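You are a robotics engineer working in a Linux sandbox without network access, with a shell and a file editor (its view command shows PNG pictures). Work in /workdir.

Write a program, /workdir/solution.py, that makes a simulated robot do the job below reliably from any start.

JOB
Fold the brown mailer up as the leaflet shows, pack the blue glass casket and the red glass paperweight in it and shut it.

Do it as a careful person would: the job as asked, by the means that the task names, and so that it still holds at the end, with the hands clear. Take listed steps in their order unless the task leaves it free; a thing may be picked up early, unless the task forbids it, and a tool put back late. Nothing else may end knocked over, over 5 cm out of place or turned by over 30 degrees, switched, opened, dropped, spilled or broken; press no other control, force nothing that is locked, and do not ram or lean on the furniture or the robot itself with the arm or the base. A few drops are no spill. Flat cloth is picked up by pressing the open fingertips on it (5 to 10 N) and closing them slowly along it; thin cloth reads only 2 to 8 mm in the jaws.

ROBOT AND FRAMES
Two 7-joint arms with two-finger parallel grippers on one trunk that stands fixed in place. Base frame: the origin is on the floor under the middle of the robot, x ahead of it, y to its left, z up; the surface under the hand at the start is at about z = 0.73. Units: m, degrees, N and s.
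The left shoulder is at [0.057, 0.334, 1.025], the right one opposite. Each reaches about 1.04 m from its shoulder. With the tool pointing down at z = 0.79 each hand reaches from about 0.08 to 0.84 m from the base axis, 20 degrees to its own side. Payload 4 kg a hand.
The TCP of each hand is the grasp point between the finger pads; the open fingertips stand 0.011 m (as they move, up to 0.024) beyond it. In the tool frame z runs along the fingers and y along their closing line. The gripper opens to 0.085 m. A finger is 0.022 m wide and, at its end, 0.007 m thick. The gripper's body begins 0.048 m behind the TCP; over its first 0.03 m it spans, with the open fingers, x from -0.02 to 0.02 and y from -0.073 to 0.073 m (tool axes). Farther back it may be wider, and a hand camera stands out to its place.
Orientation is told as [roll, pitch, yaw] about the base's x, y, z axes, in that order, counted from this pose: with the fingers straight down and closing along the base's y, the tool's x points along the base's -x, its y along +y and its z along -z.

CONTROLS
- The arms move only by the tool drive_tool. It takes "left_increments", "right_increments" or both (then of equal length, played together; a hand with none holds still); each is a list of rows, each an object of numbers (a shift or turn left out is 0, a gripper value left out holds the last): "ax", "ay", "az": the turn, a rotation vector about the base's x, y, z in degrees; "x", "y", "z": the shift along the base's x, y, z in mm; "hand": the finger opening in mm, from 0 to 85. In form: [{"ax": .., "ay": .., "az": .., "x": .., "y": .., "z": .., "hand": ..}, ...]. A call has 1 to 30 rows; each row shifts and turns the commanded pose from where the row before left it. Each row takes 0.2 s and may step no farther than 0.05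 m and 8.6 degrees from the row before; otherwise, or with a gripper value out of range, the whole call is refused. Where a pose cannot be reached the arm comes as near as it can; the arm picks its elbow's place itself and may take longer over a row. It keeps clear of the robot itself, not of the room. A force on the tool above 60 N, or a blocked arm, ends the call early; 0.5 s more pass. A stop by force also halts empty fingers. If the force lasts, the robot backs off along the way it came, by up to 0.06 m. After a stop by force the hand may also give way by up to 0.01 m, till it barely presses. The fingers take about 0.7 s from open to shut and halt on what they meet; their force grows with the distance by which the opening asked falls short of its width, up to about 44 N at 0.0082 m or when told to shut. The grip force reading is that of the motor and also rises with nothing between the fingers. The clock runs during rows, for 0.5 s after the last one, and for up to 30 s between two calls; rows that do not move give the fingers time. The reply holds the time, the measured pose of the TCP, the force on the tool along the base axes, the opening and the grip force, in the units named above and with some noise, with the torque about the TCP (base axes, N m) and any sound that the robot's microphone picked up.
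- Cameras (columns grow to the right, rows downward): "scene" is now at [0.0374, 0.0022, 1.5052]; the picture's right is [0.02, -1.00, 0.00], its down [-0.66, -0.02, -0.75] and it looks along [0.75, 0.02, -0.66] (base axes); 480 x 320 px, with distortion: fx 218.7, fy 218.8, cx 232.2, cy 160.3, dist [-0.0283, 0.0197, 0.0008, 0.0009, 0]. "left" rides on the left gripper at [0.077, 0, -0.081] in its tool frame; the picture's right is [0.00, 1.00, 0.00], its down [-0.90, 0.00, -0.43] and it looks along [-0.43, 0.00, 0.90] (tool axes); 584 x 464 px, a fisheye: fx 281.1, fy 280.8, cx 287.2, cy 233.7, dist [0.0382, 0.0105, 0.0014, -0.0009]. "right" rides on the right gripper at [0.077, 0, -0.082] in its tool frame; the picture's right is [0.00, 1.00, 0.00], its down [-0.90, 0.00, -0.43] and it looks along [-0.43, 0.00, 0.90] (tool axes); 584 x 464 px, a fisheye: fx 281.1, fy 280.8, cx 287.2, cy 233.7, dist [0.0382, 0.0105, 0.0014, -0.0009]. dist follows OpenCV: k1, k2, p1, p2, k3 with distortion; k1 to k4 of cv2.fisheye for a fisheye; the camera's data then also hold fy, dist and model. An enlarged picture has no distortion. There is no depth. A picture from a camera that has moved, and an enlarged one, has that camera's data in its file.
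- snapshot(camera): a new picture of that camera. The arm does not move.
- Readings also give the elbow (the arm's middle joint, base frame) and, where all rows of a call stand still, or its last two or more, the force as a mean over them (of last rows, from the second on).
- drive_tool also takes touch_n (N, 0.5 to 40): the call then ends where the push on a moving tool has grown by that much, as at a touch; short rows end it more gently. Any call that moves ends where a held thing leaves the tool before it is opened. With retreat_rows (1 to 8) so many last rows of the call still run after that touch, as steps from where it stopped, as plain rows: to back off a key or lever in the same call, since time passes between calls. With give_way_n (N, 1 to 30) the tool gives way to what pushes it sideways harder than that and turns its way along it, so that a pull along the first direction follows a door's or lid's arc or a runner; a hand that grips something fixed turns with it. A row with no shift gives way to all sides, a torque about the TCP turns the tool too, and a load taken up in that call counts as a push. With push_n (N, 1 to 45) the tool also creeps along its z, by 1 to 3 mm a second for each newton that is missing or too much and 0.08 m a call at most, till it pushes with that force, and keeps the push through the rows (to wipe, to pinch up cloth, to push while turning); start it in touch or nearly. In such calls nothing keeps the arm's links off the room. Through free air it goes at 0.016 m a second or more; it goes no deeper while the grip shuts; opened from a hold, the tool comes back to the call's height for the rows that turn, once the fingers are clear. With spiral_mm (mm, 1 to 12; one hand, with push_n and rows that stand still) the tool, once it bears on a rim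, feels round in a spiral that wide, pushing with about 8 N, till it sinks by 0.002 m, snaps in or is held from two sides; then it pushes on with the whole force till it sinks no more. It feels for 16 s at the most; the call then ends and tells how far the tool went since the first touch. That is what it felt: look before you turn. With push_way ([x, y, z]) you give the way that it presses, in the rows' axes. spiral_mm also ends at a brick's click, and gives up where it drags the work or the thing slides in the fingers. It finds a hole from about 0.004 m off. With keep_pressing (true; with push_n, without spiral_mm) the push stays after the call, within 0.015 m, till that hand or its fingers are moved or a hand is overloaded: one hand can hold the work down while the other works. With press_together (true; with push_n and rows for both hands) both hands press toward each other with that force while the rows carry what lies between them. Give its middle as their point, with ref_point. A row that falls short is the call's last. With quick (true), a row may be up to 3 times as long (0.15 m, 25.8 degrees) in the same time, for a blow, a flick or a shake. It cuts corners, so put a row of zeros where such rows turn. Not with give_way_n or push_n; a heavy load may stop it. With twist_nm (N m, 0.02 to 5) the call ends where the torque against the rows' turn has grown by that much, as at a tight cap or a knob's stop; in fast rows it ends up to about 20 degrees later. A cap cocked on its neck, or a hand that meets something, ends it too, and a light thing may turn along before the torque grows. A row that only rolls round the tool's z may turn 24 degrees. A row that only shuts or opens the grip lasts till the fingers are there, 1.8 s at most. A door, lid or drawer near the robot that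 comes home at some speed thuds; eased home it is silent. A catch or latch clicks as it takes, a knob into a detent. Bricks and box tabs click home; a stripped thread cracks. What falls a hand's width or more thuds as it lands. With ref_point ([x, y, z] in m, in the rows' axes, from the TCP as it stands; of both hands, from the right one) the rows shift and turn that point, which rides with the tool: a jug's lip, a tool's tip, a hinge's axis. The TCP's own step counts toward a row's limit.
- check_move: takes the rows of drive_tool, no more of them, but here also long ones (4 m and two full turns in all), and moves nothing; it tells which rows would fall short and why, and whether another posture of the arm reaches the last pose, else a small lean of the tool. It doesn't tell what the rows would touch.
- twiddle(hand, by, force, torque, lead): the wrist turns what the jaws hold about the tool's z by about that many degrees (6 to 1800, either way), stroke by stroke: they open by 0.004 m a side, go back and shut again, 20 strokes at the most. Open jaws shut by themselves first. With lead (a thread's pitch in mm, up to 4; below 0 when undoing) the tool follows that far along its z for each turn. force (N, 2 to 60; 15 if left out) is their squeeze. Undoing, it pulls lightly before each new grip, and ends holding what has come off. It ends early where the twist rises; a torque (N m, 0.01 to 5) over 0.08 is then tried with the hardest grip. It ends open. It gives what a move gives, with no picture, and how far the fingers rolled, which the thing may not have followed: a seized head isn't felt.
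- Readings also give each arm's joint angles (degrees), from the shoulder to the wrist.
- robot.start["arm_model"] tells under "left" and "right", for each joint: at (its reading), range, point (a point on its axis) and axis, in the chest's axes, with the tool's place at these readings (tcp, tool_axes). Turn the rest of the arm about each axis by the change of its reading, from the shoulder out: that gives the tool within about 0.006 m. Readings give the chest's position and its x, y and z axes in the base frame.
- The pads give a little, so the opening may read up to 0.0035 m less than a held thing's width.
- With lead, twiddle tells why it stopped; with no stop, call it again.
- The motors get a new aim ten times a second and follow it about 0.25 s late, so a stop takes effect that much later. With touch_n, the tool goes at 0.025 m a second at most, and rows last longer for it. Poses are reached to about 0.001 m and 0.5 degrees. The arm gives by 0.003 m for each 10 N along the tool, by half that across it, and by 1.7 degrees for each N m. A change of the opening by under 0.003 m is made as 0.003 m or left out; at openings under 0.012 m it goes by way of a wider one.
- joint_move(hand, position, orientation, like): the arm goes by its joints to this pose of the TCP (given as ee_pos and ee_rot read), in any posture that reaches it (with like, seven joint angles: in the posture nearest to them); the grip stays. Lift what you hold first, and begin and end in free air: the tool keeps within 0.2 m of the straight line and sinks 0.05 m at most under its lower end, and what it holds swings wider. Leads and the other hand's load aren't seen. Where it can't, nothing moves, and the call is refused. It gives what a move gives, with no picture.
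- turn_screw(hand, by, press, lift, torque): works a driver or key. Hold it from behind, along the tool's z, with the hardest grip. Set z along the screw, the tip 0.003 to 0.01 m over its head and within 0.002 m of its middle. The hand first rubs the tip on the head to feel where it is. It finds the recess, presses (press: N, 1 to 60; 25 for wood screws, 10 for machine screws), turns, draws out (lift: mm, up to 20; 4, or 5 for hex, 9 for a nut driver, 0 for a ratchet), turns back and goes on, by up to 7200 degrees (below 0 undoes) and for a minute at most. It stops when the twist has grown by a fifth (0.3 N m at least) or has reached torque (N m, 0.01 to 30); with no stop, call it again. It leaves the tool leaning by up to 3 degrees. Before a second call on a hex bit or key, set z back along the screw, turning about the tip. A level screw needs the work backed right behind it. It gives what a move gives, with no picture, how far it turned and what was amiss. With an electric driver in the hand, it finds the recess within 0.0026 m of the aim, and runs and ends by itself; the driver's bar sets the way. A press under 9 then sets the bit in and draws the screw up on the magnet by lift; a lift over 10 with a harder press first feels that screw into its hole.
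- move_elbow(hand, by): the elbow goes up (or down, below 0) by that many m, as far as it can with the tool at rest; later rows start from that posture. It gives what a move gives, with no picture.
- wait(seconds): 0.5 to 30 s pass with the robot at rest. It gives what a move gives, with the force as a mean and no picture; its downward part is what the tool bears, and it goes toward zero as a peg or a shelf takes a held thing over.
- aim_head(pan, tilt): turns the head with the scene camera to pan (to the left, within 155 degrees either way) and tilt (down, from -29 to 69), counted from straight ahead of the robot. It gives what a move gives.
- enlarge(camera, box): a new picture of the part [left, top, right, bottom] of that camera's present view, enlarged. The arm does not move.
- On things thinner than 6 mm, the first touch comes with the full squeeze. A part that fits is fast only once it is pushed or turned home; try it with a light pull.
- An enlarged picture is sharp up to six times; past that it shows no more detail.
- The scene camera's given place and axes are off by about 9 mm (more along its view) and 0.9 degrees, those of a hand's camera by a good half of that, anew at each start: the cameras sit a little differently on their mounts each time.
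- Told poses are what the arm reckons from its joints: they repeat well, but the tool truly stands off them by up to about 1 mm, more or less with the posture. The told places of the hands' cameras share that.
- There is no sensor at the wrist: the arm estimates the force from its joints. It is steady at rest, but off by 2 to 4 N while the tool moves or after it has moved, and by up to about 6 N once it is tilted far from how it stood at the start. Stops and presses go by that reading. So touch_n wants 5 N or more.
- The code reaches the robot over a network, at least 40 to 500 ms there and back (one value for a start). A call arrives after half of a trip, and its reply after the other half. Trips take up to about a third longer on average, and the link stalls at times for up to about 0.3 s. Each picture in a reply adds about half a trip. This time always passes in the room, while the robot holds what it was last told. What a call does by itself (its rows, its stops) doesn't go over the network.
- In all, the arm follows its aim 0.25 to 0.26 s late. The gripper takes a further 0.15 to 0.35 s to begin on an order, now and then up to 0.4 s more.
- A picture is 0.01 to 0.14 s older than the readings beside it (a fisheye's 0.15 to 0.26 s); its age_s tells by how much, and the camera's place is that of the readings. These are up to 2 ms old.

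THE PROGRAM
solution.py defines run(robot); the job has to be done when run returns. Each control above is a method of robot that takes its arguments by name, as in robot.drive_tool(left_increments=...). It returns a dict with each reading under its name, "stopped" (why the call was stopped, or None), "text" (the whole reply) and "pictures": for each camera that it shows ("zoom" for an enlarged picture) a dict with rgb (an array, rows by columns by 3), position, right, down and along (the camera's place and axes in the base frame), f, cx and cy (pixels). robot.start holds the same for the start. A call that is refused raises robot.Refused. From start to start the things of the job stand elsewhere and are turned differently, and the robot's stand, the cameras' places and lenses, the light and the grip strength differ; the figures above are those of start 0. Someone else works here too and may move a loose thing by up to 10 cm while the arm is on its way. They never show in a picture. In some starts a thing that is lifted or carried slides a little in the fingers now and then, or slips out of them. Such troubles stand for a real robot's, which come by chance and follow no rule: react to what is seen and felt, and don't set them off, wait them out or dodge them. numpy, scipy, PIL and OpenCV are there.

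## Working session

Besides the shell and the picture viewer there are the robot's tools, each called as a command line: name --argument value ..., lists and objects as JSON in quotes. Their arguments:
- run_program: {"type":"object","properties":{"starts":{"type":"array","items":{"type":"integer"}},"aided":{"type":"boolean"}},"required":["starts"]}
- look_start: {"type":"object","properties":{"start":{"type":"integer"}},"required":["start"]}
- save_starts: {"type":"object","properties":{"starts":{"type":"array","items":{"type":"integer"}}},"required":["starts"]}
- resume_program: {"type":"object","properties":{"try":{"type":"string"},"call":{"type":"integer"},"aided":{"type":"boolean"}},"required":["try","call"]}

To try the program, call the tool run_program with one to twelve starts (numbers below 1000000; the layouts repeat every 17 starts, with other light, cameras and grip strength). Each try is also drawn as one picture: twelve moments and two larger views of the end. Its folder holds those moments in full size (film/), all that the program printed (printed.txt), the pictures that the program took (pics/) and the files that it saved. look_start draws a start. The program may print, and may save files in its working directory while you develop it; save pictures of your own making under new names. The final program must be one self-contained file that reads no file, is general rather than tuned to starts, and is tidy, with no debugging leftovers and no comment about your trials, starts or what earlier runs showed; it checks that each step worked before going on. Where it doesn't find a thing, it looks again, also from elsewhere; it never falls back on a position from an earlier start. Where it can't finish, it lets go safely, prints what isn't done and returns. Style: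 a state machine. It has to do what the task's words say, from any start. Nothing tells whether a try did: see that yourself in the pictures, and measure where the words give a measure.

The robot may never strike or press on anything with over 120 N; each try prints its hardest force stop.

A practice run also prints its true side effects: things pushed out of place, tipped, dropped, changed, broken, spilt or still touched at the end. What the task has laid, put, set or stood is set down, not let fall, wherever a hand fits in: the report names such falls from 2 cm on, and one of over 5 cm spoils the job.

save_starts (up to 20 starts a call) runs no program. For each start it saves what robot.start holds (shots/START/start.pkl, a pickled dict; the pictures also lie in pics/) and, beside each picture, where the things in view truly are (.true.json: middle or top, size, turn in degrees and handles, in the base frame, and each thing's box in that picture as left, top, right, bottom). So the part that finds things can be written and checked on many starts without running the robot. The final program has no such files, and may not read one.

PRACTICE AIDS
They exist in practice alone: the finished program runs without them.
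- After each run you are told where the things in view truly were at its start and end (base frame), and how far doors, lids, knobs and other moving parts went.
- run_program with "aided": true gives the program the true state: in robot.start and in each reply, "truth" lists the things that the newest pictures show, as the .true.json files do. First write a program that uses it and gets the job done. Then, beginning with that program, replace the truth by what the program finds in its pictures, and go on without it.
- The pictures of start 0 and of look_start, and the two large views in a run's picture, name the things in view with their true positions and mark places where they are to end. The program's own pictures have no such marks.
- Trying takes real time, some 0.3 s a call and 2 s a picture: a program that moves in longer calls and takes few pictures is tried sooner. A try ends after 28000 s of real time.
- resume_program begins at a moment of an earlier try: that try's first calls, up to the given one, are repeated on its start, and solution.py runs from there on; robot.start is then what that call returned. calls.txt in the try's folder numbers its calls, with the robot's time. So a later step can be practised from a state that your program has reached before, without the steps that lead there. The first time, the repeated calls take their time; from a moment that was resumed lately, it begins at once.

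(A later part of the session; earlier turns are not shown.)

```bash
cd /workdir; awk '/STATE set the back wall/{p=1} p' runs/059_start18/log.txt | cut -c1-230 | head -20; grep -h "check_crease\|check_side_up" runs/059*/log.txt | grep SEE | cut -c1-200; cat src/b_view.py
```

```text
STATE set the back wall call 159 try 1
  hold:1096 318 r[164 0 114] F[0 -1 0] w67 e1 q2/-33/49/-92 
SEE 13 hold:1096 at [545.4 213.2 -87.5] moved [2.  0.3 0. ] err [ 3.4 -0.8 -0.5] n=313 q=0.87 
  hold:1097 321 r[164 0 11] F[1 -1 0] w67 e1 q-1/-37/38/-84 
  hold:1100 323 r[165 1 6] F[6 -8 26] w68 e5 q-1/-37/38/-83 
  hold:1100 325 r[165 0 6] F[-1 -2 26] w67 e2 q-2/-38/36/-82 
  set_back:1320 331 l[-187 104 81] F[-1 2 0] w0 e3 q-34/-17/117/117 
  set_back:1320 332 ELBOW l[-187 104 81] F[0 1 0] w0 e3 q-35/-18/118/117 
SEE 14 set_back:1320 at [543.6 213.5 -87.6] moved [-1.8  0.2 -0.1] err [ 1.6 -0.5 -0.6] n=293 q=0.87 
  set_back:1321 335 l[-186 107 78] F[0 2 0] w0 e127 q-46/-6/117/116 left SHORT: row 1 (row 1: joint 6 at its end (1 is at the shoulder); short by 0.013 m and 0.0 degrees)
FAIL set the back wall set_back Setback('a pose is out of reach')
PRINT set the back wall: a pose is out of reach
  withdraw:1186 336 l[-187 107 79] F[-2 3 0] w0 e79 q-59/5/118/116 left SHORT: row 1 (row 1: joint 6 at its end (1 is at the shoulder); short by 0.018 m and 0.0 degrees)
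PRINT while withdrawing: a pose is out of reach
  withdraw:1186 337 l[-186 105 188] F[-1 2 0] w0 e72 q-61/2/116/107 left SHORT: row 4 (row 4: joint 6 at its end (1 is at the shoulder); short by 0.036 m and 0.0 degrees)
PRINT while withdrawing: a pose is out of reach
  let_go:1168 338 r[165 2 21] F[0 -1 -1] w65 e20 q0/-37/39/-84 STOP stopped in row 4 (right hand): the held thing left the tool; the commanded pose is now the
  let_go:1168 340 r[161 7 40] F[2 -2 -1] w65 e1 q0/-37/40/-85 
  withdraw:1186 341 r[196 5 112] F[1 -1 -1] w65 e1 q1/-34/47/-87 
  withdraw:1186 342 r[196 4 259] F[1 -1 0] w65 e0 q5/-29/67/-98 
SEE 34 check_side_up:1432 at [537.9 214.5 -86.8] moved [ 0.4 -0.3  0.1] err [-0.1 -2.5  0.2] n=236 q=0.80 oR=49/48 tR=10/7
SEE 36 check_crease:1451 at [538.3 214.7 -86.5] moved [0.3 0.2 0.3] err [-0.7 -1.3  0.5] n=163 q=0.70 oR=52/52 tR=53/46
SEE 41 check_side_up:1432 at [540.3 217.3 -86.7] moved [ 0.1 -0.1  0.3] err [-0.7 -0.7  0.3] n=198 q=0.81 oL=48/48 tL=11/4
SEE 43 check_crease:1451 at [540.6 217.5 -86.9] moved [ 0.4  0.2 -0.3] err [-1.4 -0.5  0.1] n=365 q=0.88 oL=51/51 tL=63/57
SEE 37 check_side_up:1432 at [464.  211.1 -85.9] moved [ 0.1 -0.4  0.1] err [-2.  -1.9  1.1] n=432 q=0.81 beR=91/83 feR=95/84 oR=49/49 tR=12/9
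SEE 39 check_crease:1451 at [464.2 211.1 -85.8] moved [0.2 0.1 0.2] err [-1.8 -1.9  1.2] n=306 q=0.77 beR=91/83 feR=95/84 oR=52/52 tR=39/49
SEE 44 check_side_up:1432 at [465.9 208.6 -84.9] moved [-0.1 -2.5  0. ] err [-2.1 -1.4  1.1] n=188 q=0.81 oL=49/49 tL=11/9
SEE 46 check_crease:1451 at [466.6 209.1 -85.7] moved [ 0.7  0.3 -0.9] err [-1.4 -1.9  0.3] n=180 q=0.84 oL=51/90 tL=65/57
SEE 34 check_side_up:1432 at [531.7 213.7 -84.6] moved [-0.  -0.6  0. ] err [-1.3 -1.3 -1.6] n=274 q=0.71 ba=87/78 oR=50/49 tR=11/10
SEE 36 check_crease:1451 at [531.7 213.5 -84.4] moved [0.  0.1 0.2] err [-1.3 -1.5 -1.4] n=260 q=0.80 ba=87/76 oR=53/52 tR=31/38
SEE 39 check_crease:1451 at [531.2 213.5 -84.2] moved [0.4 0.2 0.2] err [-0.8 -1.5 -1.2] n=253 q=0.80 ba=87/75 oR=54/53 tR=33/38
SEE 42 check_crease:1451 at [531.1 212.8 -84. ] moved [ 0.3 -0.3  0.1] err [-0.9 -1.2 -1. ] n=219 q=0.83 ba=87/64 fr=88/70 iR=24/15 oR=59/58 tR=29/46
SEE 45 check_crease:1451 at [531.  212.  -83.8] moved [ 0.4 -0.4  0.2] err [-1.  -1.  -1.8] n=112 q=0.82 ba=87/62 fr=88/70 iR=24/3 oR=63/62 tR=26/46
SEE 36 check_side_up:1432 at [450.  223.7 -87.4] moved [-0.2 -0.1 -0. ] err [-1.  -1.3  0.6] n=244 q=0.80 oR=49/49 tR=10/7
SEE 38 check_crease:1451 at [450.5 223.7 -87.2] moved [0.1 0.2 0.1] err [-0.5 -0.3 -0.2] n=356 q=0.84 oR=53/52 tR=37/48
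SEE 43 check_side_up:1432 at [451.1 221.2 -87.4] moved [ 0.3 -1.2  0.1] err [-0.9 -0.8 -0.4] n=235 q=0.97 oL=48/90 tL=11/4
SEE 45 check_crease:1451 at [451.3 221.3 -87.3] moved [ 0.1  0.3 -0.1] err [-0.7 -0.7 -0.3] n=215 q=0.89 oL=51/89 tL=64/57
SEE 38 check_side_up:1432 at [483.6 213.6 -86.3] moved [ 3.9 -0.5 -0.2] err [ 5.6  0.6 -0.3] n=133 q=0.84 feR=77/84 oR=49/49 tR=11/11
SEE 40 check_crease:1451 at [489.  215.5 -87.2] moved [ 5.7  2.  -0.9] err [10.   3.5 -1.2] n=245 q=0.81 feR=77/84 oR=51/52 tR=31/48
SEE 43 check_crease:1451 at [495.3 216.2 -87.5] moved [ 5.2  1.1 -0.4] err [16.3  4.2 -1.5] n=208 q=0.77 feR=77/86 oR=52/54 tR=33/48
SEE 46 check_crease:1451 at [480.  211.1 -85.6] moved [-16.6  -3.9   1.2] err [ 1.   0.1 -0.6] n=164 q=0.77 ba=87/63 fr=88/70 feR=77/87 iR=24/15 oR=59/59 tR=28/48
SEE 47 check_crease:1451 at [479.9 211.  -85.7] moved [-0.2 -0.  -0.1] err [ 0.9  0.  -0.7] n=165 q=0.77 ba=87/63 fr=88/70 feR=77/87 iR=24/15 oR=59/59 tR=27/48
SEE 50 check_crease:1451 at [481.7 209.9 -85.3] moved [-0.8 -0.6  0. ] err [ 2.7  0.9 -0.3] n=152 q=0.74 ba=87/62 fr=88/70 feR=77/88 iR=24/13 oR=64/64 tR=22/47
SEE 34 check_side_up:1432 at [494.1 214.3 -84.8] moved [ 0.4 -0.5  0.2] err [ 0.1 -1.7  0.2] n=227 q=0.86 oR=50/49 tR=8/5
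SEE 36 check_crease:1451 at [494.3 214.  -84.7] moved [ 0.5 -0.1  0.2] err [-0.7 -2.   0.3] n=181 q=0.74 oR=53/52 tR=45/49
SEE 41 check_side_up:1432 at [494.6 212.7 -84.1] moved [ 0.2 -1.6  0.1] err [-0.4 -0.3 -0.1] n=224 q=0.96 oL=48/49 tL=11/6
SEE 43 check_crease:1451 at [494.7 212.7 -84.2] moved [ 0.2  0.3 -0.3] err [-0.3 -0.3  0.8] n=230 q=0.98 oL=52/51 tL=61/57
SEE 36 check_side_up:1432 at [452.  210.8 -88.2] moved [-0.3 -0.6 -0.1] err [-0.  -2.2 -0.2] n=352 q=0.82 iR=23/30 oR=50/49 tR=5/1
SEE 38 check_crease:1451 at [451.8 210.7 -88.1] moved [0.1 0.2 0.1] err [-0.2 -2.3 -0.1] n=257 q=0.86 oR=53/52 tR=42/46
SEE 43 check_side_up:1432 at [452.7 204.3 -87.3] moved [ 0.2 -3.5  0.3] err [-0.3 -2.7 -0.3] n=188 q=0.87 oL=50/49 tL=9/5
SEE 45 check_crease:1451 at [452.8 202.9 -87.4] moved [ 0.2 -1.5 -0. ] err [-0.2 -4.1 -0.4] n=168 q=0.86 oL=47/90 tL=68/57
SEE 34 check_side_up:1432 at [538.2 206.1 -86.7] moved [ 0.2 -0.  -0.2] err [-1.8 -1.9  0.3] n=340 q=0.78 oR=49/49 tR=9/5
SEE 36 check_crease:1451 at [549.7 207.  -86.7] moved [11.7  1.  -0. ] err [9.7 0.  0.3] n=225 q=0.73 oR=53/52 tR=55/47
SEE 37 check_crease:1451 at [549.5 206.9 -86.7] moved [-0.2 -0.1  0. ] err [ 9.5 -0.1  0.3] n=228 q=0.74 oR=53/52 tR=51/47
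SEE 43 check_side_up:1432 at [538.3 207.4 -86.5] moved [-0.2 -0.9  0.5] err [-2.7 -0.6  0.5] n=167 q=0.82 oL=50/90 tL=10/6
SEE 45 check_crease:1451 at [538.6 207.4 -86.9] moved [ 0.4  0.  -0.4] err [-2.4 -0.6  0.1] n=150 q=0.81 oL=52/89 tL=66/57
SEE 34 check_side_up:1432 at [488.9 252.9 -90. ] moved [ 0.2 -0.9  0.2] err [ 0.9 -1.1 -0. ] n=453 q=0.80 iR=23/30 oR=49/48 tR=7/1
SEE 36 check_crease:1451 at [488.8 252.8 -90. ] moved [0.1 0.2 0.1] err [ 0.8 -1.2  0. ] n=385 q=0.83 oR=53/52 tR=53/46
SEE 41 check_side_up:1432 at [489.7 254.5 -89.9] moved [ 0.2 -0.3 -0.2] err [-0.3  0.5  0.1] n=233 q=0.95 iL=23/30 oL=49/48 tL=9/1
SEE 43 check_crease:1451 at [490.1 254.7 -90. ] moved [ 0.4  0.3 -0.1] err [0.1 0.7 0. ] n=222 q=0.91 iL=24/30 oL=52/88 tL=65/57

# ---------------------------------------------------------------- pictures

def largest_hull(mask):
    """The convex hull of a mask's large parts."""
    mask = cv2.morphologyEx(mask.astype(np.uint8), cv2.MORPH_OPEN, np.ones((5, 5)))
    count, labels, stats, _ = cv2.connectedComponentsWithStats(mask)
    if count > 1:
        areas = stats[1:, cv2.CC_STAT_AREA]
        large = np.isin(labels, 1 + np.flatnonzero(areas > .1 * areas.max()))
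        mask = cv2.fillConvexPoly(np.zeros_like(mask), cv2.convexHull(cv2.findNonZero(large.astype(np.uint8))), 1)
    return mask > 0


class View:
    """A picture with its camera, and where it shows card, bare table and the floor beyond the table's edge."""

    def __init__(self, camera, picture, mounts, casts):
        self.camera, self.mounts = camera, mounts
        self.position = np.array(picture["position"]) * 1000
        self.axes = np.array([picture["right"], picture["down"], picture["along"]])
        self.focus = np.array([picture["f"], picture.get("fy", picture["f"])])
        self.centre = np.array([picture["cx"], picture["cy"]])
        self.model, self.dist = picture.get("model"), picture.get("dist")
        self.rgb = cv2.GaussianBlur(picture["rgb"].astype(np.float32), (0, 0), .8)
        self.light = np.log(self.rgb + 4)
        red, blue = self.light[..., 0] - self.light[..., 1], self.light[..., 2] - self.light[..., 1]
        self.lit = self.rgb.max(2) > 28
        if camera not in casts:
            casts[camera] = self.table_colour(red, blue)
        self.red, self.blue = red - casts[camera][0], blue - casts[camera][1]
        self.table = self.lit & (abs(self.red) < .15) & (abs(self.blue) < .11)
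        self.top = largest_hull(self.table)
        shade = self.light[..., 1] - np.median(self.light[..., 1][self.table]) if self.top.any() else 0
        beyond = ~self.top & (camera != "scene")  # the head looks under the table, where much is as brown as card
        self.card = (self.lit & (self.red > .22) & (self.red < .9) & (self.blue < -.03)
                     & (self.top | beyond & (shade > -.1)))
        self.ground = self.table | beyond & (self.blue > .03) & (shade > -1)
        self.vote = self.card.astype(np.float32) - self.ground

    def table_colour(self, red, blue):
        """The table's colour as this camera shows it: the greenest that is common in front of the robot."""
        plan = TableMap(self, 8, corner=(400, -300), size=(600, 1000))
        colours = np.dstack([plan.of(red), plan.of(blue)])[plan.of(self.rgb[..., 1]) > 40]
        require(len(colours) > 100, "the table is not in view")
        near = colours.max(1) <= np.percentile(colours.max(1), 12)
        for _ in range(4):
            colour = np.median(colours[near], axis=0)
            near = abs(colours - colour).max(1) < .1
        return colour

    def eye(self):
        """Where the camera stands, allowing for how it sits on its mount."""
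        mount = self.mounts[self.camera]
        return self.position - mount[:3] @ turned(mount[3:]) @ self.axes

    def project(self, points):
        """Pixels of points in the base frame."""
        mount = self.mounts[self.camera]
        d = (points - self.position) @ (turned(mount[3:]) @ self.axes).T + mount[:3]
        radius = np.hypot(d[..., 0], d[..., 1]) + 1e-9
        if self.model == "fisheye":
            angle = np.minimum(np.arctan2(radius, d[..., 2]), 1.5)
            xy = d[..., :2] * (angle * np.polyval([*self.dist[::-1], 1], angle ** 2) / radius)[..., None]
        else:
            xy = d[..., :2] / np.maximum(d[..., 2:], radius[..., None] / 2)
            if self.dist is not None:
                k1, k2, p1, p2, k3 = self.dist
                x, y, r2 = xy[..., 0], xy[..., 1], (xy ** 2).sum(-1)
                skew = np.stack([2 * p1 * x * y + p2 * (r2 + 2 * x * x), p1 * (r2 + 2 * y * y) + 2 * p2 * x * y], -1)
                xy = xy * np.polyval([k3, k2, k1, 1], r2)[..., None] + skew
        return xy * self.focus + self.centre

    @staticmethod
    def sample(image, pixels):
        pixels = pixels.astype(np.float32)
        return cv2.remap(image.astype(np.float32), pixels[..., 0], pixels[..., 1], cv2.INTER_LINEAR)

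    def silhouette(self, frame, angles):
        mask = np.zeros(self.card.shape, np.uint8)
        for face in (-1, 1):
            pixels = self.project(rim_at(frame, angles, UP * face * CARD_THICKNESS / 2))
            for i in range(len(PANELS)):
                cv2.fillPoly(mask, [np.round(pixels[RIM_PANEL == i] * 16).astype(np.int32)], 1, shift=4)
        return mask

    def overlap(self, frame, angles):
        """Card less bare ground inside the mailer's silhouette, in square mm at the mailer's distance."""
        scale = np.linalg.norm(frame.origin - self.position) / self.focus[0]
        return float(self.vote[self.silhouette(frame, angles) > 0].sum()) * scale ** 2

    def rim_pixels(self, frame, angles):
        """For each rim point: its pixel, the outward normal there and half the rim's width in pixels."""
        pixels = self.project(rim_at(frame, angles))
        along, outward, across = (self.project(rim_at(frame, angles, way)) - pixels
                                  for way in (RIM_ALONG, RIM_OUTWARD, UP * CARD_THICKNESS / 2))
        normals = unit(along[:, ::-1] * [1, -1])
        normals *= np.where((normals * outward).sum(1) < 0, -1, 1)[:, None]
        return pixels, normals, abs((normals * across).sum(1))

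    def edges(self, frame, angles, reach):
        """Match the silhouette to card-against-ground edges within reach pixels.

        Gives the matched rim points, their normals, where along these they were seen, and how many other
        points of the silhouette the picture contradicts.
        """
        pixels, normals, half = self.rim_pixels(frame, angles)
        pixels = pixels + normals * half[:, None]
        mask = self.silhouette(frame, angles)
        free = self.sample(mask, pixels[:, None] + normals[:, None] * np.array([2.5, 5])[:, None]).max(1) < .2
        steps = np.arange(-reach - 3, reach + 3.1, .5)
        line = pixels[:, None] + normals[:, None] * steps[:, None]
        brown = np.minimum(self.red - .2, 1.5 * (.01 - self.blue))
        brown, card, ground, table = (self.sample(image, line) for image in (brown, self.card, self.ground, self.table))
        crossing = (brown[:, 6:-7] > 0) & (brown[:, 7:-6] <= 0) & (card[:, 2:-11] > .5) & (ground[:, 12:-1] > .5)
        best = np.where(crossing, abs(steps[6:-7]), np.inf).argmin(1)
        found = free & crossing.any(1)
        i = np.flatnonzero(found)
        before, after = brown[i, best[i] + 6], brown[i, best[i] + 7]
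        offset = steps[best[i] + 6] + .5 * before / (before - after) - half[i]
        middle = len(steps) // 2
        lacking = (table[:, middle - 5] > .5) & (table[:, middle] > .5)
        beyond = self.sample(self.table, pixels[:, None] + normals[:, None] * np.arange(6, 41, 4)[:, None])
        wrong = free & ~found & (lacking | (card[:, middle + 6] > .5) & (beyond.max(1) > .9))
        return i, normals[i], (pixels[i] * normals[i]).sum(1) + offset, int(wrong.sum())


Fit = namedtuple("Fit", "frame angles points share")


def fit_mailer(views, frame, angles, free=(), calibrate=False):
    """Fit the mailer's place, the named folds and, if asked, the cameras' mounts to the pictures' edges.

    Gives the frame, the folds, the number of edge points that agree and their share of all that tell.
    """
    cameras = sorted({view.camera for view in views}) if calibrate else []
    mounts = views[0].mounts
    prior = np.r_[frame.place, [angles.get(name, 0) for name in free], np.zeros(6 * len(cameras))]
    spread = np.r_[20, 20, 5, [4] * len(free), [6, 6, 6, .6, .6, .6] * len(cameras)]

    def unpack(x):
        mounts.update(zip(cameras, x[3 + len(free):].reshape(-1, 6).copy()))
        return Frame(*x[:3]), {**angles, **dict(zip(free, x[3:]))}

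    def misfit(x):
        rim = rim_at(*unpack(x))
        errors = [(view.project(rim[i]) * normals).sum(1) - seen for view, (i, normals, seen, _) in zip(views, matches)]
        return np.concatenate(errors + [(x - prior) / spread])

    x = np.r_[prior[:3 + len(free)], np.ravel([mounts[camera] for camera in cameras])]
    for reach in (18, 12, 8, 5, 3) if calibrate else (9, 5, 3):
        matches = [view.edges(*unpack(x), reach) for view in views]
        x = least_squares(misfit, x, loss="cauchy", f_scale=reach / 4, x_scale=spread, max_nfev=8).x
    errors = misfit(x)[:-len(x)]
    agree = int((abs(errors) < 2).sum())
    return Fit(*unpack(x), agree, agree / (len(errors) + sum(match[3] for match in matches) + 1))


class TableMap:
    """A picture laid out on a level plane, as a grid over the base frame's x and y."""

    def __init__(self, view, cell, height=0.0, corner=(150, -650), size=(1000, 1450)):
        self.view, self.cell, self.corner = view, cell, np.array(corner, float)
        self.x, self.y = np.mgrid[0:size[0]:cell, 0:size[1]:cell] + self.corner[:, None, None]
        self.pixels = view.project(np.dstack([self.x, self.y, np.full(self.x.shape, TABLE_Z + height)]))

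    def of(self, image):
        return self.view.sample(image, self.pixels)


def find_blank(view):
    """The frame at which the flat blank, with bare table around it, best matches the picture."""
    plan, half = TableMap(view, 8), 42
    vote = cv2.copyMakeBorder(plan.of(view.vote), *[half] * 4, cv2.BORDER_CONSTANT)
    results = []
    for yaw in range(-180, 180, 4):
        mask = np.zeros((2 * half + 1,) * 2, np.uint8)
        for panel in PANELS.values():
            cells = (panel.corners @ about_z(yaw).T)[:, 1::-1] / plan.cell + half
            cv2.fillPoly(mask, [np.round(cells * 16).astype(np.int32)], 1, shift=4)
        ring = cv2.dilate(mask, np.ones((7, 7), np.uint8)) - mask
        pattern = (mask / mask.sum() - ring / ring.sum()).astype(np.float32)
        _, score, _, (column, row) = cv2.minMaxLoc(cv2.matchTemplate(vote, pattern, cv2.TM_CCORR))
        results.append((score, plan.x[row, column], plan.y[row, column], yaw))
    score, *place = max(results)
    return Frame(*place) if score > 1 else None
```

```bash
cd /workdir; for d in runs/059_* runs/057_*; do echo $d; grep "crease_top:14\(42\|4[0-9]\)\|crease_top:14[0-9][0-9] .* [rl]\[-\?[78][0-9] " $d/log.txt | grep "\[-\?[78][0-9] " | head -4 | sed 's/ q-\?[0-9]*\/[-0-9\/]*//' | cut -c14-150; grep "SEE.*check_walls" $d/log.txt | sed 's/.*q=//' | cut -c1-100; done
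```

```text
runs/059_start1
1439 702 r[89 0 76] F[1 0 1] w0 e1 beR=89 feR=89 oR=89
1442 708 r[80 2 70] F[-1 -8 28] w0 e23 beR=107 feR=119 iR=16 oR=92 tR=80
1442 831 l[-86 1 69] F[-2 -8 26] w0 e12 tL=98
0.99 ba=87/86 fr=88/87
runs/059_start10
1439 833 r[89 1 76] F[1 0 0] w0 e1 beR=89 fr=84 feR=89 oR=89
1442 839 r[81 2 70] F[0 -9 30] w0 e22 beR=114 feR=109 iR=11 oR=92 tR=84
1442 984 l[-86 2 69] F[-1 -7 30] w0 e12 tL=98
0.91 ba=89/88 beR=91/83 fr=87/87 feR=95/83
runs/059_start13
1439 775 r[89 0 77] F[4 1 0] w0 e1 ba=75 beR=89 feR=89 oR=89
1442 780 r[82 2 74] F[5 -10 32] w0 e26 beR=105 fr=85 feR=129 iR=32 oR=93 tR=66
1439 841 r[89 1 76] F[4 0 0] w0 e1 beR=88 feR=89 oR=86 tR=40
1442 846 r[81 3 73] F[4 -10 35] w0 e28 beR=109 feR=144 iR=28 oR=94 tR=66
0.92 ba=87/86 fr=88/88
runs/059_start14
1442 743 r[81 3 71] F[-1 -8 31] w0 e23 beR=119 feR=124 iR=10 oR=92 tR=84
1442 866 l[-85 3 69] F[1 -9 32] w0 e12 tL=98
0.98 ba=88/87 fr=88/88
runs/059_start16
1442 749 r[82 2 71] F[2 -9 30] w0 e23 beR=118 fr=85 feR=123 iR=10 oR=92 tR=83
1439 801 r[89 1 75] F[0 0 -2] w0 e0 beR=89 feR=89 oR=89
1442 807 r[81 3 71] F[5 -11 36] w0 e25 beR=134 feR=146 iR=6 oR=94 tR=82
1442 866 r[75 3 68] F[-7 -5 32] w0 e28 ba=68 beR=141 fr=69 feR=142 iR=3 oR=103 tR=82
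0.96 ba=87/86 fr=88/88 feR=77/84
runs/059_start18
runs/059_start25
1439 743 r[89 0 76] F[5 -1 1] w0 e0 ba=85 beR=89 feR=89 oR=89
1442 749 r[82 2 70] F[1 -9 27] w0 e22 beR=112 feR=106 iR=13 oR=92 tR=85
1442 883 l[-86 2 69] F[-1 -7 28] w0 e12 tL=98
1.00 ba=88/87 fr=89/88
runs/059_start28
1439 760 r[89 1 76] F[3 -2 1] w0 e1 ba=82 beR=89 feR=89 oR=89
1442 766 r[80 2 71] F[3 -10 34] w0 e24 beR=108 feR=118 iR=16 oR=92 tR=80
1442 921 l[-85 2 69] F[0 -6 32] w0 e12 tL=99
1.00 ba=88/87 fr=87/87
runs/059_start30
1439 772 r[89 1 76] F[0 0 0] w0 e1 beR=90 feR=90 oR=90
1442 778 r[82 2 71] F[3 -9 27] w0 e24 beR=110 feR=118 iR=15 oR=92 tR=81
1439 911 l[-89 0 76] F[0 2 -3] w0 e0 beL=90 feL=90 oL=90 tL=7
1442 917 l[-86 2 69] F[-1 -9 24] w0 e12 oL=89 tL=98
1.00 ba=88/87 fr=87/87
runs/059_start9
1439 704 r[89 0 76] F[2 2 0] w0 e0 beR=90 feR=90 oR=90
1442 710 r[80 1 71] F[1 -8 27] w0 e24 ba=82 beR=115 fr=85 feR=120 iR=15 oR=92 tR=80
1439 840 l[-89 0 76] F[-1 -1 2] w0 e0 beL=90 feL=90 oL=90
1442 846 l[-85 1 69] F[0 -10 28] w0 e12 oL=88 tL=98
0.96 ba=87/86 fr=88/88
runs/057_start17
1434 752 r[89 0 76] F[2 1 2] w0 e0 beR=90 feR=90 oR=90
1437 758 r[84 2 70] F[3 -6 25] w0 e18 ba=85 beR=104 feR=112 iR=12 tR=87
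1437 888 l[-86 2 69] F[1 -5 30] w0 e12 tL=98
0.97 ba=88/87 fr=87/87
runs/057_start18
runs/057_start20
1434 713 r[89 -1 76] F[-2 -1 -1] w0 e1 ba=84 beR=90 feR=90 oR=90
1437 719 r[82 2 70] F[2 -3 20] w0 e17 beR=93 fr=85 feR=99 iR=26 tR=86
1437 848 l[-87 1 69] F[0 -7 29] w0 e12 tL=98
0.99 ba=88/87 fr=87/87
runs/057_start25
runs/057_start28
1437 744 r[82 1 71] F[2 -8 27] w0 e19 beR=103 fr=85 feR=115 iR=20 oR=92 tR=80
0.99 ba=88/87 fr=89/89
runs/057_start32
1437 798 r[82 2 71] F[3 -6 25] w0 e18 beR=101 feR=109 iR=16 tR=85
1437 940 l[-85 2 70] F[-1 -9 29] w0 e13 oL=88 tL=98
0.99 ba=88/87 fr=88/88
```

```bash
cd /workdir; awk '/STATE fold the right ears/{p=1} /STATE lift the right/{p=0} p' runs/059_start13/log.txt | sed 's/ q-\?[0-9]*\/[-0-9\/]*//' | cut -c1-170
```

```text
STATE fold the right ears call 258 try 1
  hold:1096 548 l[-10 -10 134] F[0 -1 1] w0 e2 
SEE 24 hold:1096 at [532.9 211.7 -86.9] moved [ 1.2  0.8 -0.1] err [-0.1 -0.3 -0.9] n=366 q=0.98 
  hold:1097 552 l[1 -4 12] F[0 -1 2] w0 e1 
  hold:1100 554 l[1 -5 6] F[-2 -5 26] w0 e5 
  hold:1100 556 l[1 -5 6] F[-1 -1 26] w0 e0 
  fold_ears:1376 560 r[168 91 99] F[3 0 1] w0 e1 
  fold_ears:1376 562 ELBOW r[168 91 99] F[1 1 1] w0 e1 
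SEE 25 fold_ears:1376 at [531.7 211.2 -86.9] moved [-1.2 -0.5 -0. ] err [-1.3 -0.8 -0.9] n=277 q=0.94 
  fold_ears:1377 566 r[128 87 32] F[17 7 8] w0 e15 ba=89 beR=-20
  fold_ears:1378 570 r[53 28 24] F[4 0 2] w0 e1 ba=77 beR=131
  fold_ears:1379 575 
  fold_ears:1381 578 r[182 27 47] F[2 1 2] w0 e0 beR=75
  fold_ears:1376 581 r[173 -92 99] F[3 0 1] w0 e1 
  fold_ears:1376 583 ELBOW r[173 -92 99] F[3 -1 1] w0 e0 
SEE 26 fold_ears:1376 at [536.2 215.8 -85. ] moved [4.5 4.6 1.9] err [ 3.2 -0.2 -2. ] n=291 q=0.76 beR=85/75
  fold_ears:1377 588 r[119 -80 28] F[3 -2 2] w0 e1 feR=-9
  fold_ears:1378 592 r[56 -30 26] F[2 3 1] w0 e1 feR=149
  fold_ears:1379 596 
  fold_ears:1381 599 r[183 -28 46] F[1 0 0] w0 e1 fr=80 feR=86
  fold_ears:1384 603 r[239 -50 160] F[0 1 0] w0 e1 
  fold_ears:1384 604 ELBOW r[240 -49 160] F[1 1 0] w0 e1 
  unhold:1105 606 l[4 -8 27] F[0 0 1] w0 e14 
  unhold:1106 607 l[-38 -9 118] F[0 -1 1] w0 e1 
  unhold:1107 610 l[-240 -50 160] F[0 -1 1] w0 e1 
  unhold:1107 611 ELBOW l[-239 -49 160] F[0 -1 1] w0 e1 
  check_ears:1389 613 l[-240 -50 215] F[-1 -1 2] w0 e1 
  check_ears:1389 617 l[-20 -70 215] F[1 0 1] w0 e1 
  check_ears:1389 621 l[-301 -70 215] F[1 -1 0] w0 e1 
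SEE 27 check_ears:1389 at [531.8 213.8 -84.3] moved [-4.4 -2.   0.7] err [-1.2 -1.2 -1.3] n=462 q=0.99 ba=76/76 beR=76/75 fr=80/80 feR=84/86
STATE square the walls call 296 try 1
  hold:1096 627 l[-11 -11 134] F[0 -1 2] w0 e2 
SEE 28 hold:1096 at [532.8 214.7 -84.4] moved [ 1.   0.9 -0.2] err [-0.2 -0.3 -1.4] n=330 q=0.99 
  hold:1097 631 l[2 -5 12] F[-1 -1 2] w0 e2 
  hold:1100 633 l[2 -4 6] F[-2 -7 25] w0 e5 
  hold:1100 635 l[2 -4 6] F[2 0 26] w0 e0 
  square_walls:1398 639 r[159 -85 65] F[2 0 1] w0 e1 
  square_walls:1398 644 ELBOW r[159 -84 65] F[3 0 0] w0 e1 
SEE 29 square_walls:1398 at [532.9 213.9 -83.9] moved [ 0.2 -0.7  0.5] err [-0.1 -1.1 -0.9] n=212 q=0.93 
  square_walls:1399 649 r[70 -85 35] F[2 -1 2] w0 e1 
  square_walls:1400 651 r[67 -67 44] F[2 -4 0] w0 e2 fr=90
  square_walls:1401 654 
  square_walls:1402 656 r[160 -85 65] F[2 0 0] w0 e1 fr=88
  square_walls:1404 660 r[240 -50 160] F[1 1 0] w0 e1 
  square_walls:1404 662 ELBOW r[240 -50 160] F[1 0 0] w0 e0 
  square_walls:1405 670 JM r[594 -217 245] F[0 1 -1] w0 e397 
  square_walls:1398 674 r[189 111 120] F[2 0 0] w0 e2 
SEE 30 square_walls:1398 at [532.  214.3 -84.3] moved [-1.   0.4 -0.4] err [-1.  -0.7 -1.3] n=258 q=0.81 
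  square_walls:1399 678 r[99 110 91] F[1 0 2] w0 e1 
  square_walls:1400 681 r[97 63 103] F[3 6 -2] w0 e4 ba=89 li=4 wR=21
  square_walls:1401 684 
  square_walls:1402 687 r[189 110 119] F[2 0 1] w0 e1 ba=86 li=1 wR=8
  square_walls:1404 691 r[240 -50 161] F[0 1 -1] w0 e1 
  square_walls:1405 697 JM r[597 -212 245] F[1 2 0] w0 e397 
  unhold:1105 698 l[2 -3 27] F[0 -1 1] w0 e14 
  unhold:1106 700 l[-41 -5 117] F[1 -1 2] w0 e1 
  unhold:1107 703 l[-240 -51 160] F[1 -1 1] w0 e1 
  check_walls:1409 704 l[-241 -51 215] F[1 -1 1] w0 e0 
  check_walls:1409 709 l[-21 -69 215] F[0 -2 2] w0 e1 
  check_walls:1409 713 l[-299 -70 216] F[1 -1 2] w0 e2 
SEE 31 check_walls:1409 at [531.2 213.6 -84.6] moved [-0.7 -0.7 -0.3] err [-1.8 -1.4 -1.6] n=439 q=0.92 ba=87/86 fr=88/88
```

```bash
cd /workdir; cat tmp/q.py; python3 tmp/q.py 059 | cut -c1-200; grep -h "set_back" runs/059_start{1,13,30}/log.txt | grep -v SEE | cut -c1-120; cat src/geo.py src/mock.py
```

```text
import re,sys,glob,collections
rows=collections.OrderedDict()
runs=[d for a in sys.argv[1:] for d in sorted(glob.glob('runs/%s*'%a))]
for d in runs:
    st=None; first=True
    for l in open(d+'/log.txt'):
        m=re.match(r'STATE (.*) call \d+ try (\d+)',l)
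        if m: st=m[1]; first=m[2]=='1'; continue
        for s,q in re.findall(r' ([lr])\[[^\]]*\] F\[[^\]]*\] w\d+ e\d+ q([-\d/]+)',l):
            q=[int(x) for x in q.split('/')]
            rows.setdefault((st,s),collections.OrderedDict()).setdefault(d[-2:],[]).append(q)
for (st,s),v in rows.items():
    o=[]
    for k,q in v.items():
        q7=max((x[3] for x in q),key=abs); q6=min(x[2] for x in q)
        o.append('%4d%s'%(q7,'-' if q6<0 else ' '))
    q5=max(abs(x[1]) for q in v.values() for x in q); q3=max(abs(x[0]) for q in v.values() for x in q)
    print('%-22s %s q3<%3d q5<%3d'%(st[:22],s,q3,q5),''.join(o))
find the mailer        l q3< 52 q5< 30  -86  -92  -86  -91  -90  -87  -85  -90  -85  -90 
find the mailer        r q3< 45 q5< 40   85  -86   84  -90  -81   84  -81  -89   84  -83 
lay the blank square   l q3< 42 q5< 36   25   24  -33   74  -65   25  -31   25  -34   24 
lay the blank square   r q3< 21 q5< 18   53   38  -40  -45   60   54  -43   35  -39   46 
measure the blank      l q3< 54 q5< 28  -89  -89  -90  -90  -90  -91  -89  -91 
measure the blank      r q3< 41 q5< 36  -83  -83  -86  -85  -84  -85  -83  -85 
lift a wing            r q3< 16 q5< 21 -101 -103 -101 -107 -102 -102 -100 -105  -99 -112 
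lift a wing            l q3< 38 q5< 16  -99 -105 -100 -102 -103  -99 -103 -103 -100  -96 
raise the back wall    r q3< 40 q5< 52  -98  -94  -98  -99  -97  -95  -97 -102  -92 -105 
raise the back wall    l q3< 64 q5< 56  161  136  163  133  161  135  157  133  166  158 
raise the front wall   l q3< 33 q5< 46  -62  -72  -61  -61  -58  -64  -60  -63  -68  -55 
raise the front wall   r q3< 43 q5< 27  129  136  145  124  130  131  138  122  130  120 
set the back wall      r q3< 10 q5< 42  -92  -89  -90  -93  -90 -100  -89  -90  -89  -98 
set the back wall      l q3< 71 q5< 49  147  146  139  141  145  117  142  139  138  143 
flatten the wing       r q3< 10 q5< 42  -81  -77  -80  -81  -79  -78  -77  -78  -86 
flatten the wing       l q3< 49 q5< 79  173  172  173  175  174  174  174  175  164 
set the front wall     r q3< 12 q5< 42 -102 -104 -101 -110 -103 -102 -107 -100 -112 
set the front wall     l q3< 28 q5< 14   35  -46   36  -43  -45  -39  -43  -33   48 
fold the left ears     r q3< 13 q5< 39 -126 -125 -125 -129 -125 -124 -127 -124 -133 
fold the left ears     l q3< 52 q5< 75   80   95   83   93   91   90   96   77   82 
fold the right ears    l q3< 32 q5< 65  -77  -71  -74  -68  -68  -76  -69  -75  -67 
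fold the right ears    r q3< 89 q5<142  104  114  105  112  109 -101- 122- -97 -151-
square the walls       l q3< 29 q5< 64  -76  -70  -85  -66  -73  -76  -68  -75  -66 
square the walls       r q3< 70 q5<164 -100- -99--137--112--106- -96--102--142--133-
lift the right side    l q3< 23 q5< 66  -76  -69  -84  -65  -74  -75  -66  -84  -65 
lift the right side    r q3< 15 q5< 18 -122 -126 -119 -133 -126 -125 -132 -120 -133 
crease the right side  l q3< 24 q5< 66  -62  -45  -99  -43  -96  -56  -42  -73  -49 
crease the right side  r q3< 62 q5<105 -121 -119 -119 -124 -121 -117 -123 -120 -136-
roll the right side in l q3< 32 q5< 66  -71  -62  -59  -69  -60  -80  -60 
roll the right side in r q3< 59 q5< 69   35  -97- -45- -93- -58-  30  -64-
lift the left side     r q3<  7 q5< 34 -127 -130 -133 -128 -131 -126 -136 
lift the left side     l q3< 41 q5< 42  -81  -76  -70  -87  -72  -87  -79 
crease the left side   r q3<  7 q5< 34 -119 -121 -124 -120 -122 -118 -128 
crease the left side   l q3< 43 q5< 53  -87  -83  -78  -92  -81  -92  -82 
roll the left side in  r q3<  9 q5< 34 -121 -123 -126 -122 -125 -120 -130 
roll the left side in  l q3< 68 q5<166  150- 162- 168- 157- 167- 150- 143-
draw the box near      r q3< 52 q5< 59  105  109  102  112  106  117  110 
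draw the box near      l q3< 42 q5< 21  -48  -58  -59  -51  -58  -43  -50 
pack the casket        r q3< 86 q5< 84  170 -175  162  158 -175  162  169 
pack the casket        l q3< 39 q5< 18  -41  -53  -52  -52  -49  -35  -49 
pack the paperweight   r q3< 97 q5< 54  134 -153  122  158 -148  158  127 
pack the paperweight   l q3< 40 q5< 18  -39  -53  -51  -51  -50  -36  -50 
fold the tuck          r q3< 20 q5<152   88   97  101   89  102   84   88 
fold the tuck          l q3< 38 q5< 68  145  118  123  121- 127  127  129-
fold the right wing    l q3< 36 q5< 74  123  122  126  124  127  128  129-
fold the right wing    r q3< 59 q5<125  -89   82   90  -82   96  -92  -98 
fold the left wing     r q3< 39 q5< 51  110  114  107  112  102  110   98 
fold the left wing     l q3< 47 q5<103   87  107  102  100   99   83   93 
shut the lid           r q3< 46 q5< 56  106  117  109  108  110  114  101 
shut the lid           l q3< 30 q5< 17 -126 -156 -148 -130 -144 -136 -131 
  set_back:1320 328 l[-186 106 80] F[-2 4 1] w0 e1 q-37/-15/111/119 
  set_back:1320 330 ELBOW l[-185 106 80] F[-2 3 0] w0 e0 q0/-48/115/126 
  set_back:1321 334 l[-67 106 42] F[-4 5 0] w0 e2 q0/-49/98/133 ba=55 beL=8
  set_back:1322 339 l[-54 16 41] F[0 10 20] w0 e13 q3/-47/72/147 ba=141 beL=-7 beR=-7
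  set_back:1323 346 ba=148 beL=-28 beR=-28
  set_back:1324 348 l[-66 81 51] F[0 2 1] w0 e1 q0/-44/98/136 ba=86 beL=-11 beR=-11
  set_back:1325 350 l[-175 86 81] F[-2 4 -1] w0 e1 q1/-44/114/131 
  set_back:1320 369 l[-186 106 79] F[1 -1 2] w0 e1 q-36/-15/107/120 
  set_back:1320 371 ELBOW l[-185 106 79] F[2 -1 3] w0 e1 q-14/-34/109/125 
  set_back:1321 375 l[-66 106 42] F[-2 0 3] w0 e1 q-17/-35/91/130 ba=55 beL=7
  set_back:1322 380 l[-54 15 40] F[1 5 21] w0 e12 q-14/-35/63/139 ba=141 beL=-7 beR=-7
  set_back:1323 387 ba=148 beL=-28 beR=-28
  set_back:1324 389 l[-65 80 52] F[1 -2 2] w0 e0 q-16/-32/92/132 ba=86 beL=-11 beR=-11
  set_back:1325 391 l[-174 85 81] F[1 -1 3] w0 e1 q-13/-31/109/130 
  set_back:1320 358 l[-187 107 80] F[1 2 0] w0 e2 q-37/-14/105/120 
  set_back:1320 360 ELBOW l[-186 107 79] F[-1 3 -2] w0 e1 q-15/-34/107/125 
  set_back:1321 364 l[-66 106 42] F[-1 4 1] w0 e2 q-18/-34/91/129 ba=56 beL=7
  set_back:1322 369 l[-54 16 40] F[1 7 20] w0 e13 q-15/-34/62/138 ba=142 beL=-8 beR=-8
  set_back:1323 376 ba=149 beL=-29 beR=-29
  set_back:1324 378 l[-65 80 51] F[0 3 0] w0 e1 q-17/-31/91/131 ba=86 beL=-12 beR=-12
  set_back:1325 380 l[-173 84 80] F[0 3 -1] w0 e2 q-16/-28/108/129 
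# clearance tool on the final code
import os; os.environ['S']='5'; os.environ['PLACE']='[]'
exec(open('/workdir/src/mock.py').read())
np.set_printoptions(precision=1,suppress=True,linewidth=200)
src=open('/workdir/dev/geo.py').read(); ext=tip_length
exec(src[src.index('def _fill'):src.index('PTS=')]); exec(src[src.index('def _box'):src.index('def clear')]); exec(src[src.index('_G='):src.index('A=ARMS')])
PTS={n:_fill(p.corners[:,:2]) for n,p in PANELS.items()}
def clear(pose,ang,skip=(),n=3):
    tip,R,w=pose; T=folded(ang); out=[]
    for nm,P in PTS.items():
        if nm in skip: continue
        q=(P@T[nm][0].T+T[nm][1]-tip)@R*[1,1,-1]
        for k,d in parts(q,w).items(): out.append((round(float(d.min())-1.5),nm,k))
    return sorted(out)[:n]
ARM={h:Arm(Robot(5).start,h) for h in HAND}
def ik(h,p,place=(470,200,-90),q=None):
    rig=Rig.__new__(Rig); rig.frame=Frame(*place); t,R=rig.tcp_of(p); q=ARM[h].solve(HOME_JOINTS[h] if q is None else q,t,R); return q,np.linalg.norm(ARM[h].forward(q)[0]-t)
# dry run: kinematics only, vision stubbed. S=start PLACE=x,y
import warnings; warnings.simplefilter('ignore')
import pickle,json,sys,os,copy,traceback,numpy as np
os.makedirs('/tmp/mock',exist_ok=True); os.chdir('/tmp/mock')
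G={}; exec(compile(''.join(open('/workdir/src/'+f).read() for f in sorted(os.listdir('/workdir/src')) if f[0] in 'abcdef' and f[1]=='_'),'solution','exec'),G); globals().update(G)
class Robot:
    class Refused(Exception): pass
    def __init__(s,i):
        s.start=pickle.load(open(f'/workdir/shots/{i}/start.pkl','rb')); s.T={t['name']:t for c in('scene','left','right') for t in json.load(open(f'/workdir/shots/{i}/pics/000_{c}.true.json'))['things']}
        s.st=copy.deepcopy(s.start); s.calls=0; s.arm={HAND[h]:Arm(s.start,h) for h in HAND}; s.bad=set(); s.pics=0
    def rep(s): s.calls+=1; return dict(s.st)
    def drive_tool(s,left_increments=None,right_increments=None,**k):
        if left_increments and right_increments: assert len(left_increments)==len(right_increments)
        for h,rows in(('left',left_increments),('right',right_increments)):
            if rows is None: continue
            assert 1<=len(rows)<=30; json.dumps(rows)
            for r in rows:
                d=np.array([r.get(a,0) for a in 'xyz']); w=np.array([r.get('a'+a,0) for a in 'xyz'])
                assert np.linalg.norm(d)<=50 and np.linalg.norm(w)<=8.6 and 0<=r.get('hand',0)<=85
                s.st[h+'_ee_pos']=list(s.st[h+'_ee_pos']+d/1000)
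                s.st[h+'_ee_rot']=list((Rotation.from_rotvec(w,degrees=True)*Rotation.from_euler('xyz',s.st[h+'_ee_rot'],degrees=True)).as_euler('xyz',degrees=True))
                s.solve(h,s.st[h+'_joint angles'])
                if 'hand' in r: s.st[h+'_gripper_width']=r['hand']/1000
            st=[f.name for f in traceback.extract_stack()]
            if 'grab_wall' in st: s.st[h+'_gripper_width']=.008
            if 'pack' in st and s.st[h+'_gripper_width']<.05: s.st[h+'_gripper_width']=.054
            if 'raise_back' in st and s.st[h+'_gripper_width']<.002: s.st[h+'_gripper_width']=.003
        s.st['time_s']+=.2*len(left_increments or right_increments)+.7; r=s.rep()
        if 'seat_tabs' in st: r['text']='heard: click, click'
        return r
    def joint_move(s,hand,position,orientation,like=None):
        s.st[hand+'_ee_pos']=position; s.st[hand+'_ee_rot']=orientation; s.solve(hand,like); return s.rep()
    def solve(s,h,q):
        p=np.array(s.st[h+'_ee_pos'])*1000; R=Rotation.from_euler('xyz',s.st[h+'_ee_rot'],degrees=True).as_matrix()@TOOL_AT_REST
        q=s.arm[h].solve(q,p,R); s.st[h+'_joint angles']=list(q); p1,R1=s.arm[h].forward(q)[:2]
        if np.linalg.norm(p1-p)>1.5 or abs(R1-R).max()>.02 or abs(q[6])>171:
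            k=tuple('%s:%d'%(f.name,f.lineno) for f in traceback.extract_stack() if f.filename=='solution' and hasattr(Job,f.name))[-2:]
            if k not in s.bad: s.bad.add(k); print('  UNREACH',h,p.round(),q.round(),*k)
    def __getattr__(s,n):
        if n in('wait','aim_head','move_elbow'): return lambda **k:s.rep()
        raise AttributeError(n)
def trial(i,place=None):
    r=Robot(i); m=r.T['brown mailer']; V=View('scene',r.start['pictures']['scene'],{'scene':np.zeros(6)},{})
    def pic(*a,**k): r.pics+=1; return V
    Eyes.hand_view=Eyes.close_up=pic; Eyes.overview=lambda s:(setattr(s,'wide',V),pic())[1]; Eyes.settle=lambda s,v,f=():None
    Eyes.measure=lambda s,v,spans:s.angles
    F=Frame(*(np.array(m['centre'][:2])*1000),m['yaw']) if place is None else Frame(*place)
    G['find_blank']=lambda v:None if any(f.name=='measure_blank' for f in traceback.extract_stack()) else F; G['fit_mailer']=lambda v,f,*a,**k:Fit(f,{},999,1); View.edges=lambda *a:(np.zeros(99),0,0,0)
    def T(th): return r.T.get(th.name) or dict(centre=[.6,-.2,.75],yaw=0)
    G['spot_thing']=lambda v,th:np.array(T(th)['centre'][:2])*1000
    def ft(v,th,near):
        if any(f.name=='check_packed' for f in traceback.extract_stack()): return 1,near,-90
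        return 1,np.r_[np.array(T(th)['centre'][:2])*1000,740+th.height],T(th)['yaw']+(90 if th is PAPERWEIGHT else 0)
    G['fit_thing']=ft; G['meeting']=lambda e,p:(p[0],0)
    if place is not None: Layout.suits=lambda *a:True; Layout.packing_place=lambda s:np.array([max(475,place[0]+15),place[1]-70,np.interp(place[0]+15,[480,530],[-83,-87])]); Layout.__init__=lambda *a:None
    if os.environ.get('EXTRA'): exec(open('/workdir/src/'+os.environ['EXTRA']).read(),globals(),dict(r=r))
    print('start',i); run(r); print('  ok',r.calls,'calls',r.pics,'pics',round(r.st['time_s']),'s')
if os.environ.get('UPTO'):
    for n in list(STATES)[int(os.environ['UPTO']):]: del STATES[n]
P=os.environ.get('PLACE')
for i in os.environ.get('S','5').split(','):
    for p in (eval(P) if P else [None]): p and print(p); trial(int(i),p and np.array(p,float))
```

```bash
cd /workdir; grep -h "fold_ears:1377" runs/059_*/log.txt | sed 's/ q-\?[0-9]*\/[-0-9\/]*//' | cut -c20-90 | paste - - - - | sed 's/\t/ | /g'; grep -h "set_front\|set_back" runs/059_start13/log.txt | sed 's/ q-\?[0-9]*\/[-0-9\/]*//' | cut -c1-140 | tail -12
```

```text
1 l[-116 79 27] F[-1 4 0] w0 e1  | 9 l[-121 -80 29] F[-1 3 0] w0 e1  | 1 r[116 79 27] F[3 1 1] w0 e0 beR=-6 | 2 r[120 -80 28] F[0 0 4] w0 e1 feR=-5
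7 l[-116 79 27] F[1 2 1] w0 e1 beL=-8 | 6 l[-119 -80 28] F[1 -1 0] w0 e0  | 9 r[116 79 27] F[-2 -1 0] w0 e1 beR=-10 | 0 r[120 -80 28] F[0 -2 1] w0 e1 fr=81 feR=-5
2 l[-116 79 27] F[1 -1 4] w0 e1  | 1 l[-119 -80 28] F[1 -1 0] w0 e1 feL=-10 | 6 r[128 87 32] F[17 7 8] w0 e15 ba=89 beR=-20 | 8 r[119 -80 28] F[3 -2 2] w0 e1 feR=-9
6 l[-117 79 27] F[1 2 0] w0 e2 beL=-10 | 4 l[-120 -80 28] F[3 0 -3] w0 e1  | 9 r[116 79 27] F[0 -2 0] w0 e0 beR=-7 | 8 r[119 -79 28] F[-2 -3 1] w0 e0 feR=-6
9 l[-116 80 27] F[1 3 0] w0 e1  | 7 l[-119 -80 28] F[3 1 0] w0 e0 feL=-11 | 9 r[117 79 27] F[-2 1 0] w0 e1 beR=-6 | 8 r[119 -80 28] F[-3 1 -1] w0 e1 feR=-6
0 l[-116 79 28] F[1 2 2] w0 e0 beL=-10 | 8 l[-119 -80 28] F[0 -1 -1] w0 e1  | 3 r[116 79 27] F[4 0 0] w0 e1 beR=-10 | 7 r[120 -80 29] F[4 -2 1] w0 e1 fr=82 feR=-6
4 l[-115 78 27] F[1 0 1] w0 e0  | 2 l[-119 -80 28] F[1 -1 0] w0 e1  | 1 r[116 79 27] F[0 -1 0] w0 e1 beR=-6 | 2 r[120 -80 28] F[1 -2 0] w0 e1 feR=-6
5 l[-115 79 28] F[1 1 -1] w0 e1  | 3 l[-119 -79 28] F[0 0 -1] w0 e1  | 1 r[115 80 28] F[-1 2 -3] w0 e1 beR=-6 | 1 r[119 -80 29] F[0 -1 -2] w0 e0 feR=-5
5 l[-116 78 27] F[1 -1 2] w0 e0  | 3 l[-119 -79 28] F[1 -2 1] w0 e1 feL=-11 | 4 r[116 79 28] F[0 1 0] w0 e1 beR=-6 | 7 r[119 -80 28] F[1 -1 4] w0 e1 feR=-8
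SEE 14 set_back:1320 at [529.  211.8 -86.6] moved [-3.9  0.1 -0.4] err [-1.  -0.2 -1.6] n=322 q=0.94 fr=39/47
  set_back:1321 375 l[-66 106 42] F[-2 0 3] w0 e1 ba=55 beL=7
  set_back:1322 380 l[-54 15 40] F[1 5 21] w0 e12 ba=141 beL=-7 beR=-7
  set_back:1323 387 ba=148 beL=-28 beR=-28
  set_back:1324 389 l[-65 80 52] F[1 -2 2] w0 e0 ba=86 beL=-11 beR=-11
  set_back:1325 391 l[-174 85 81] F[1 -1 3] w0 e1 
  set_front:1355 438 l[-70 -138 130] F[0 -2 1] w0 e1 
SEE 18 set_front:1355 at [528.1 211.4 -86.1] moved [ 1.4  0.7 -0.4] err [ 0.1 -0.6 -2.1] n=269 q=0.85 fr=39/47
  set_front:1356 443 l[30 -134 30] F[1 -1 1] w0 e1 
  set_front:1357 447 l[30 -22 31] F[-4 -15 25] w0 e12 fr=142 feL=-7 feR=-7
  set_front:1358 454 fr=149 feL=-30 feR=-30
  set_front:1359 457 l[30 -103 90] F[0 -1 2] w0 e1 fr=87 feL=-13 feR=-13
```

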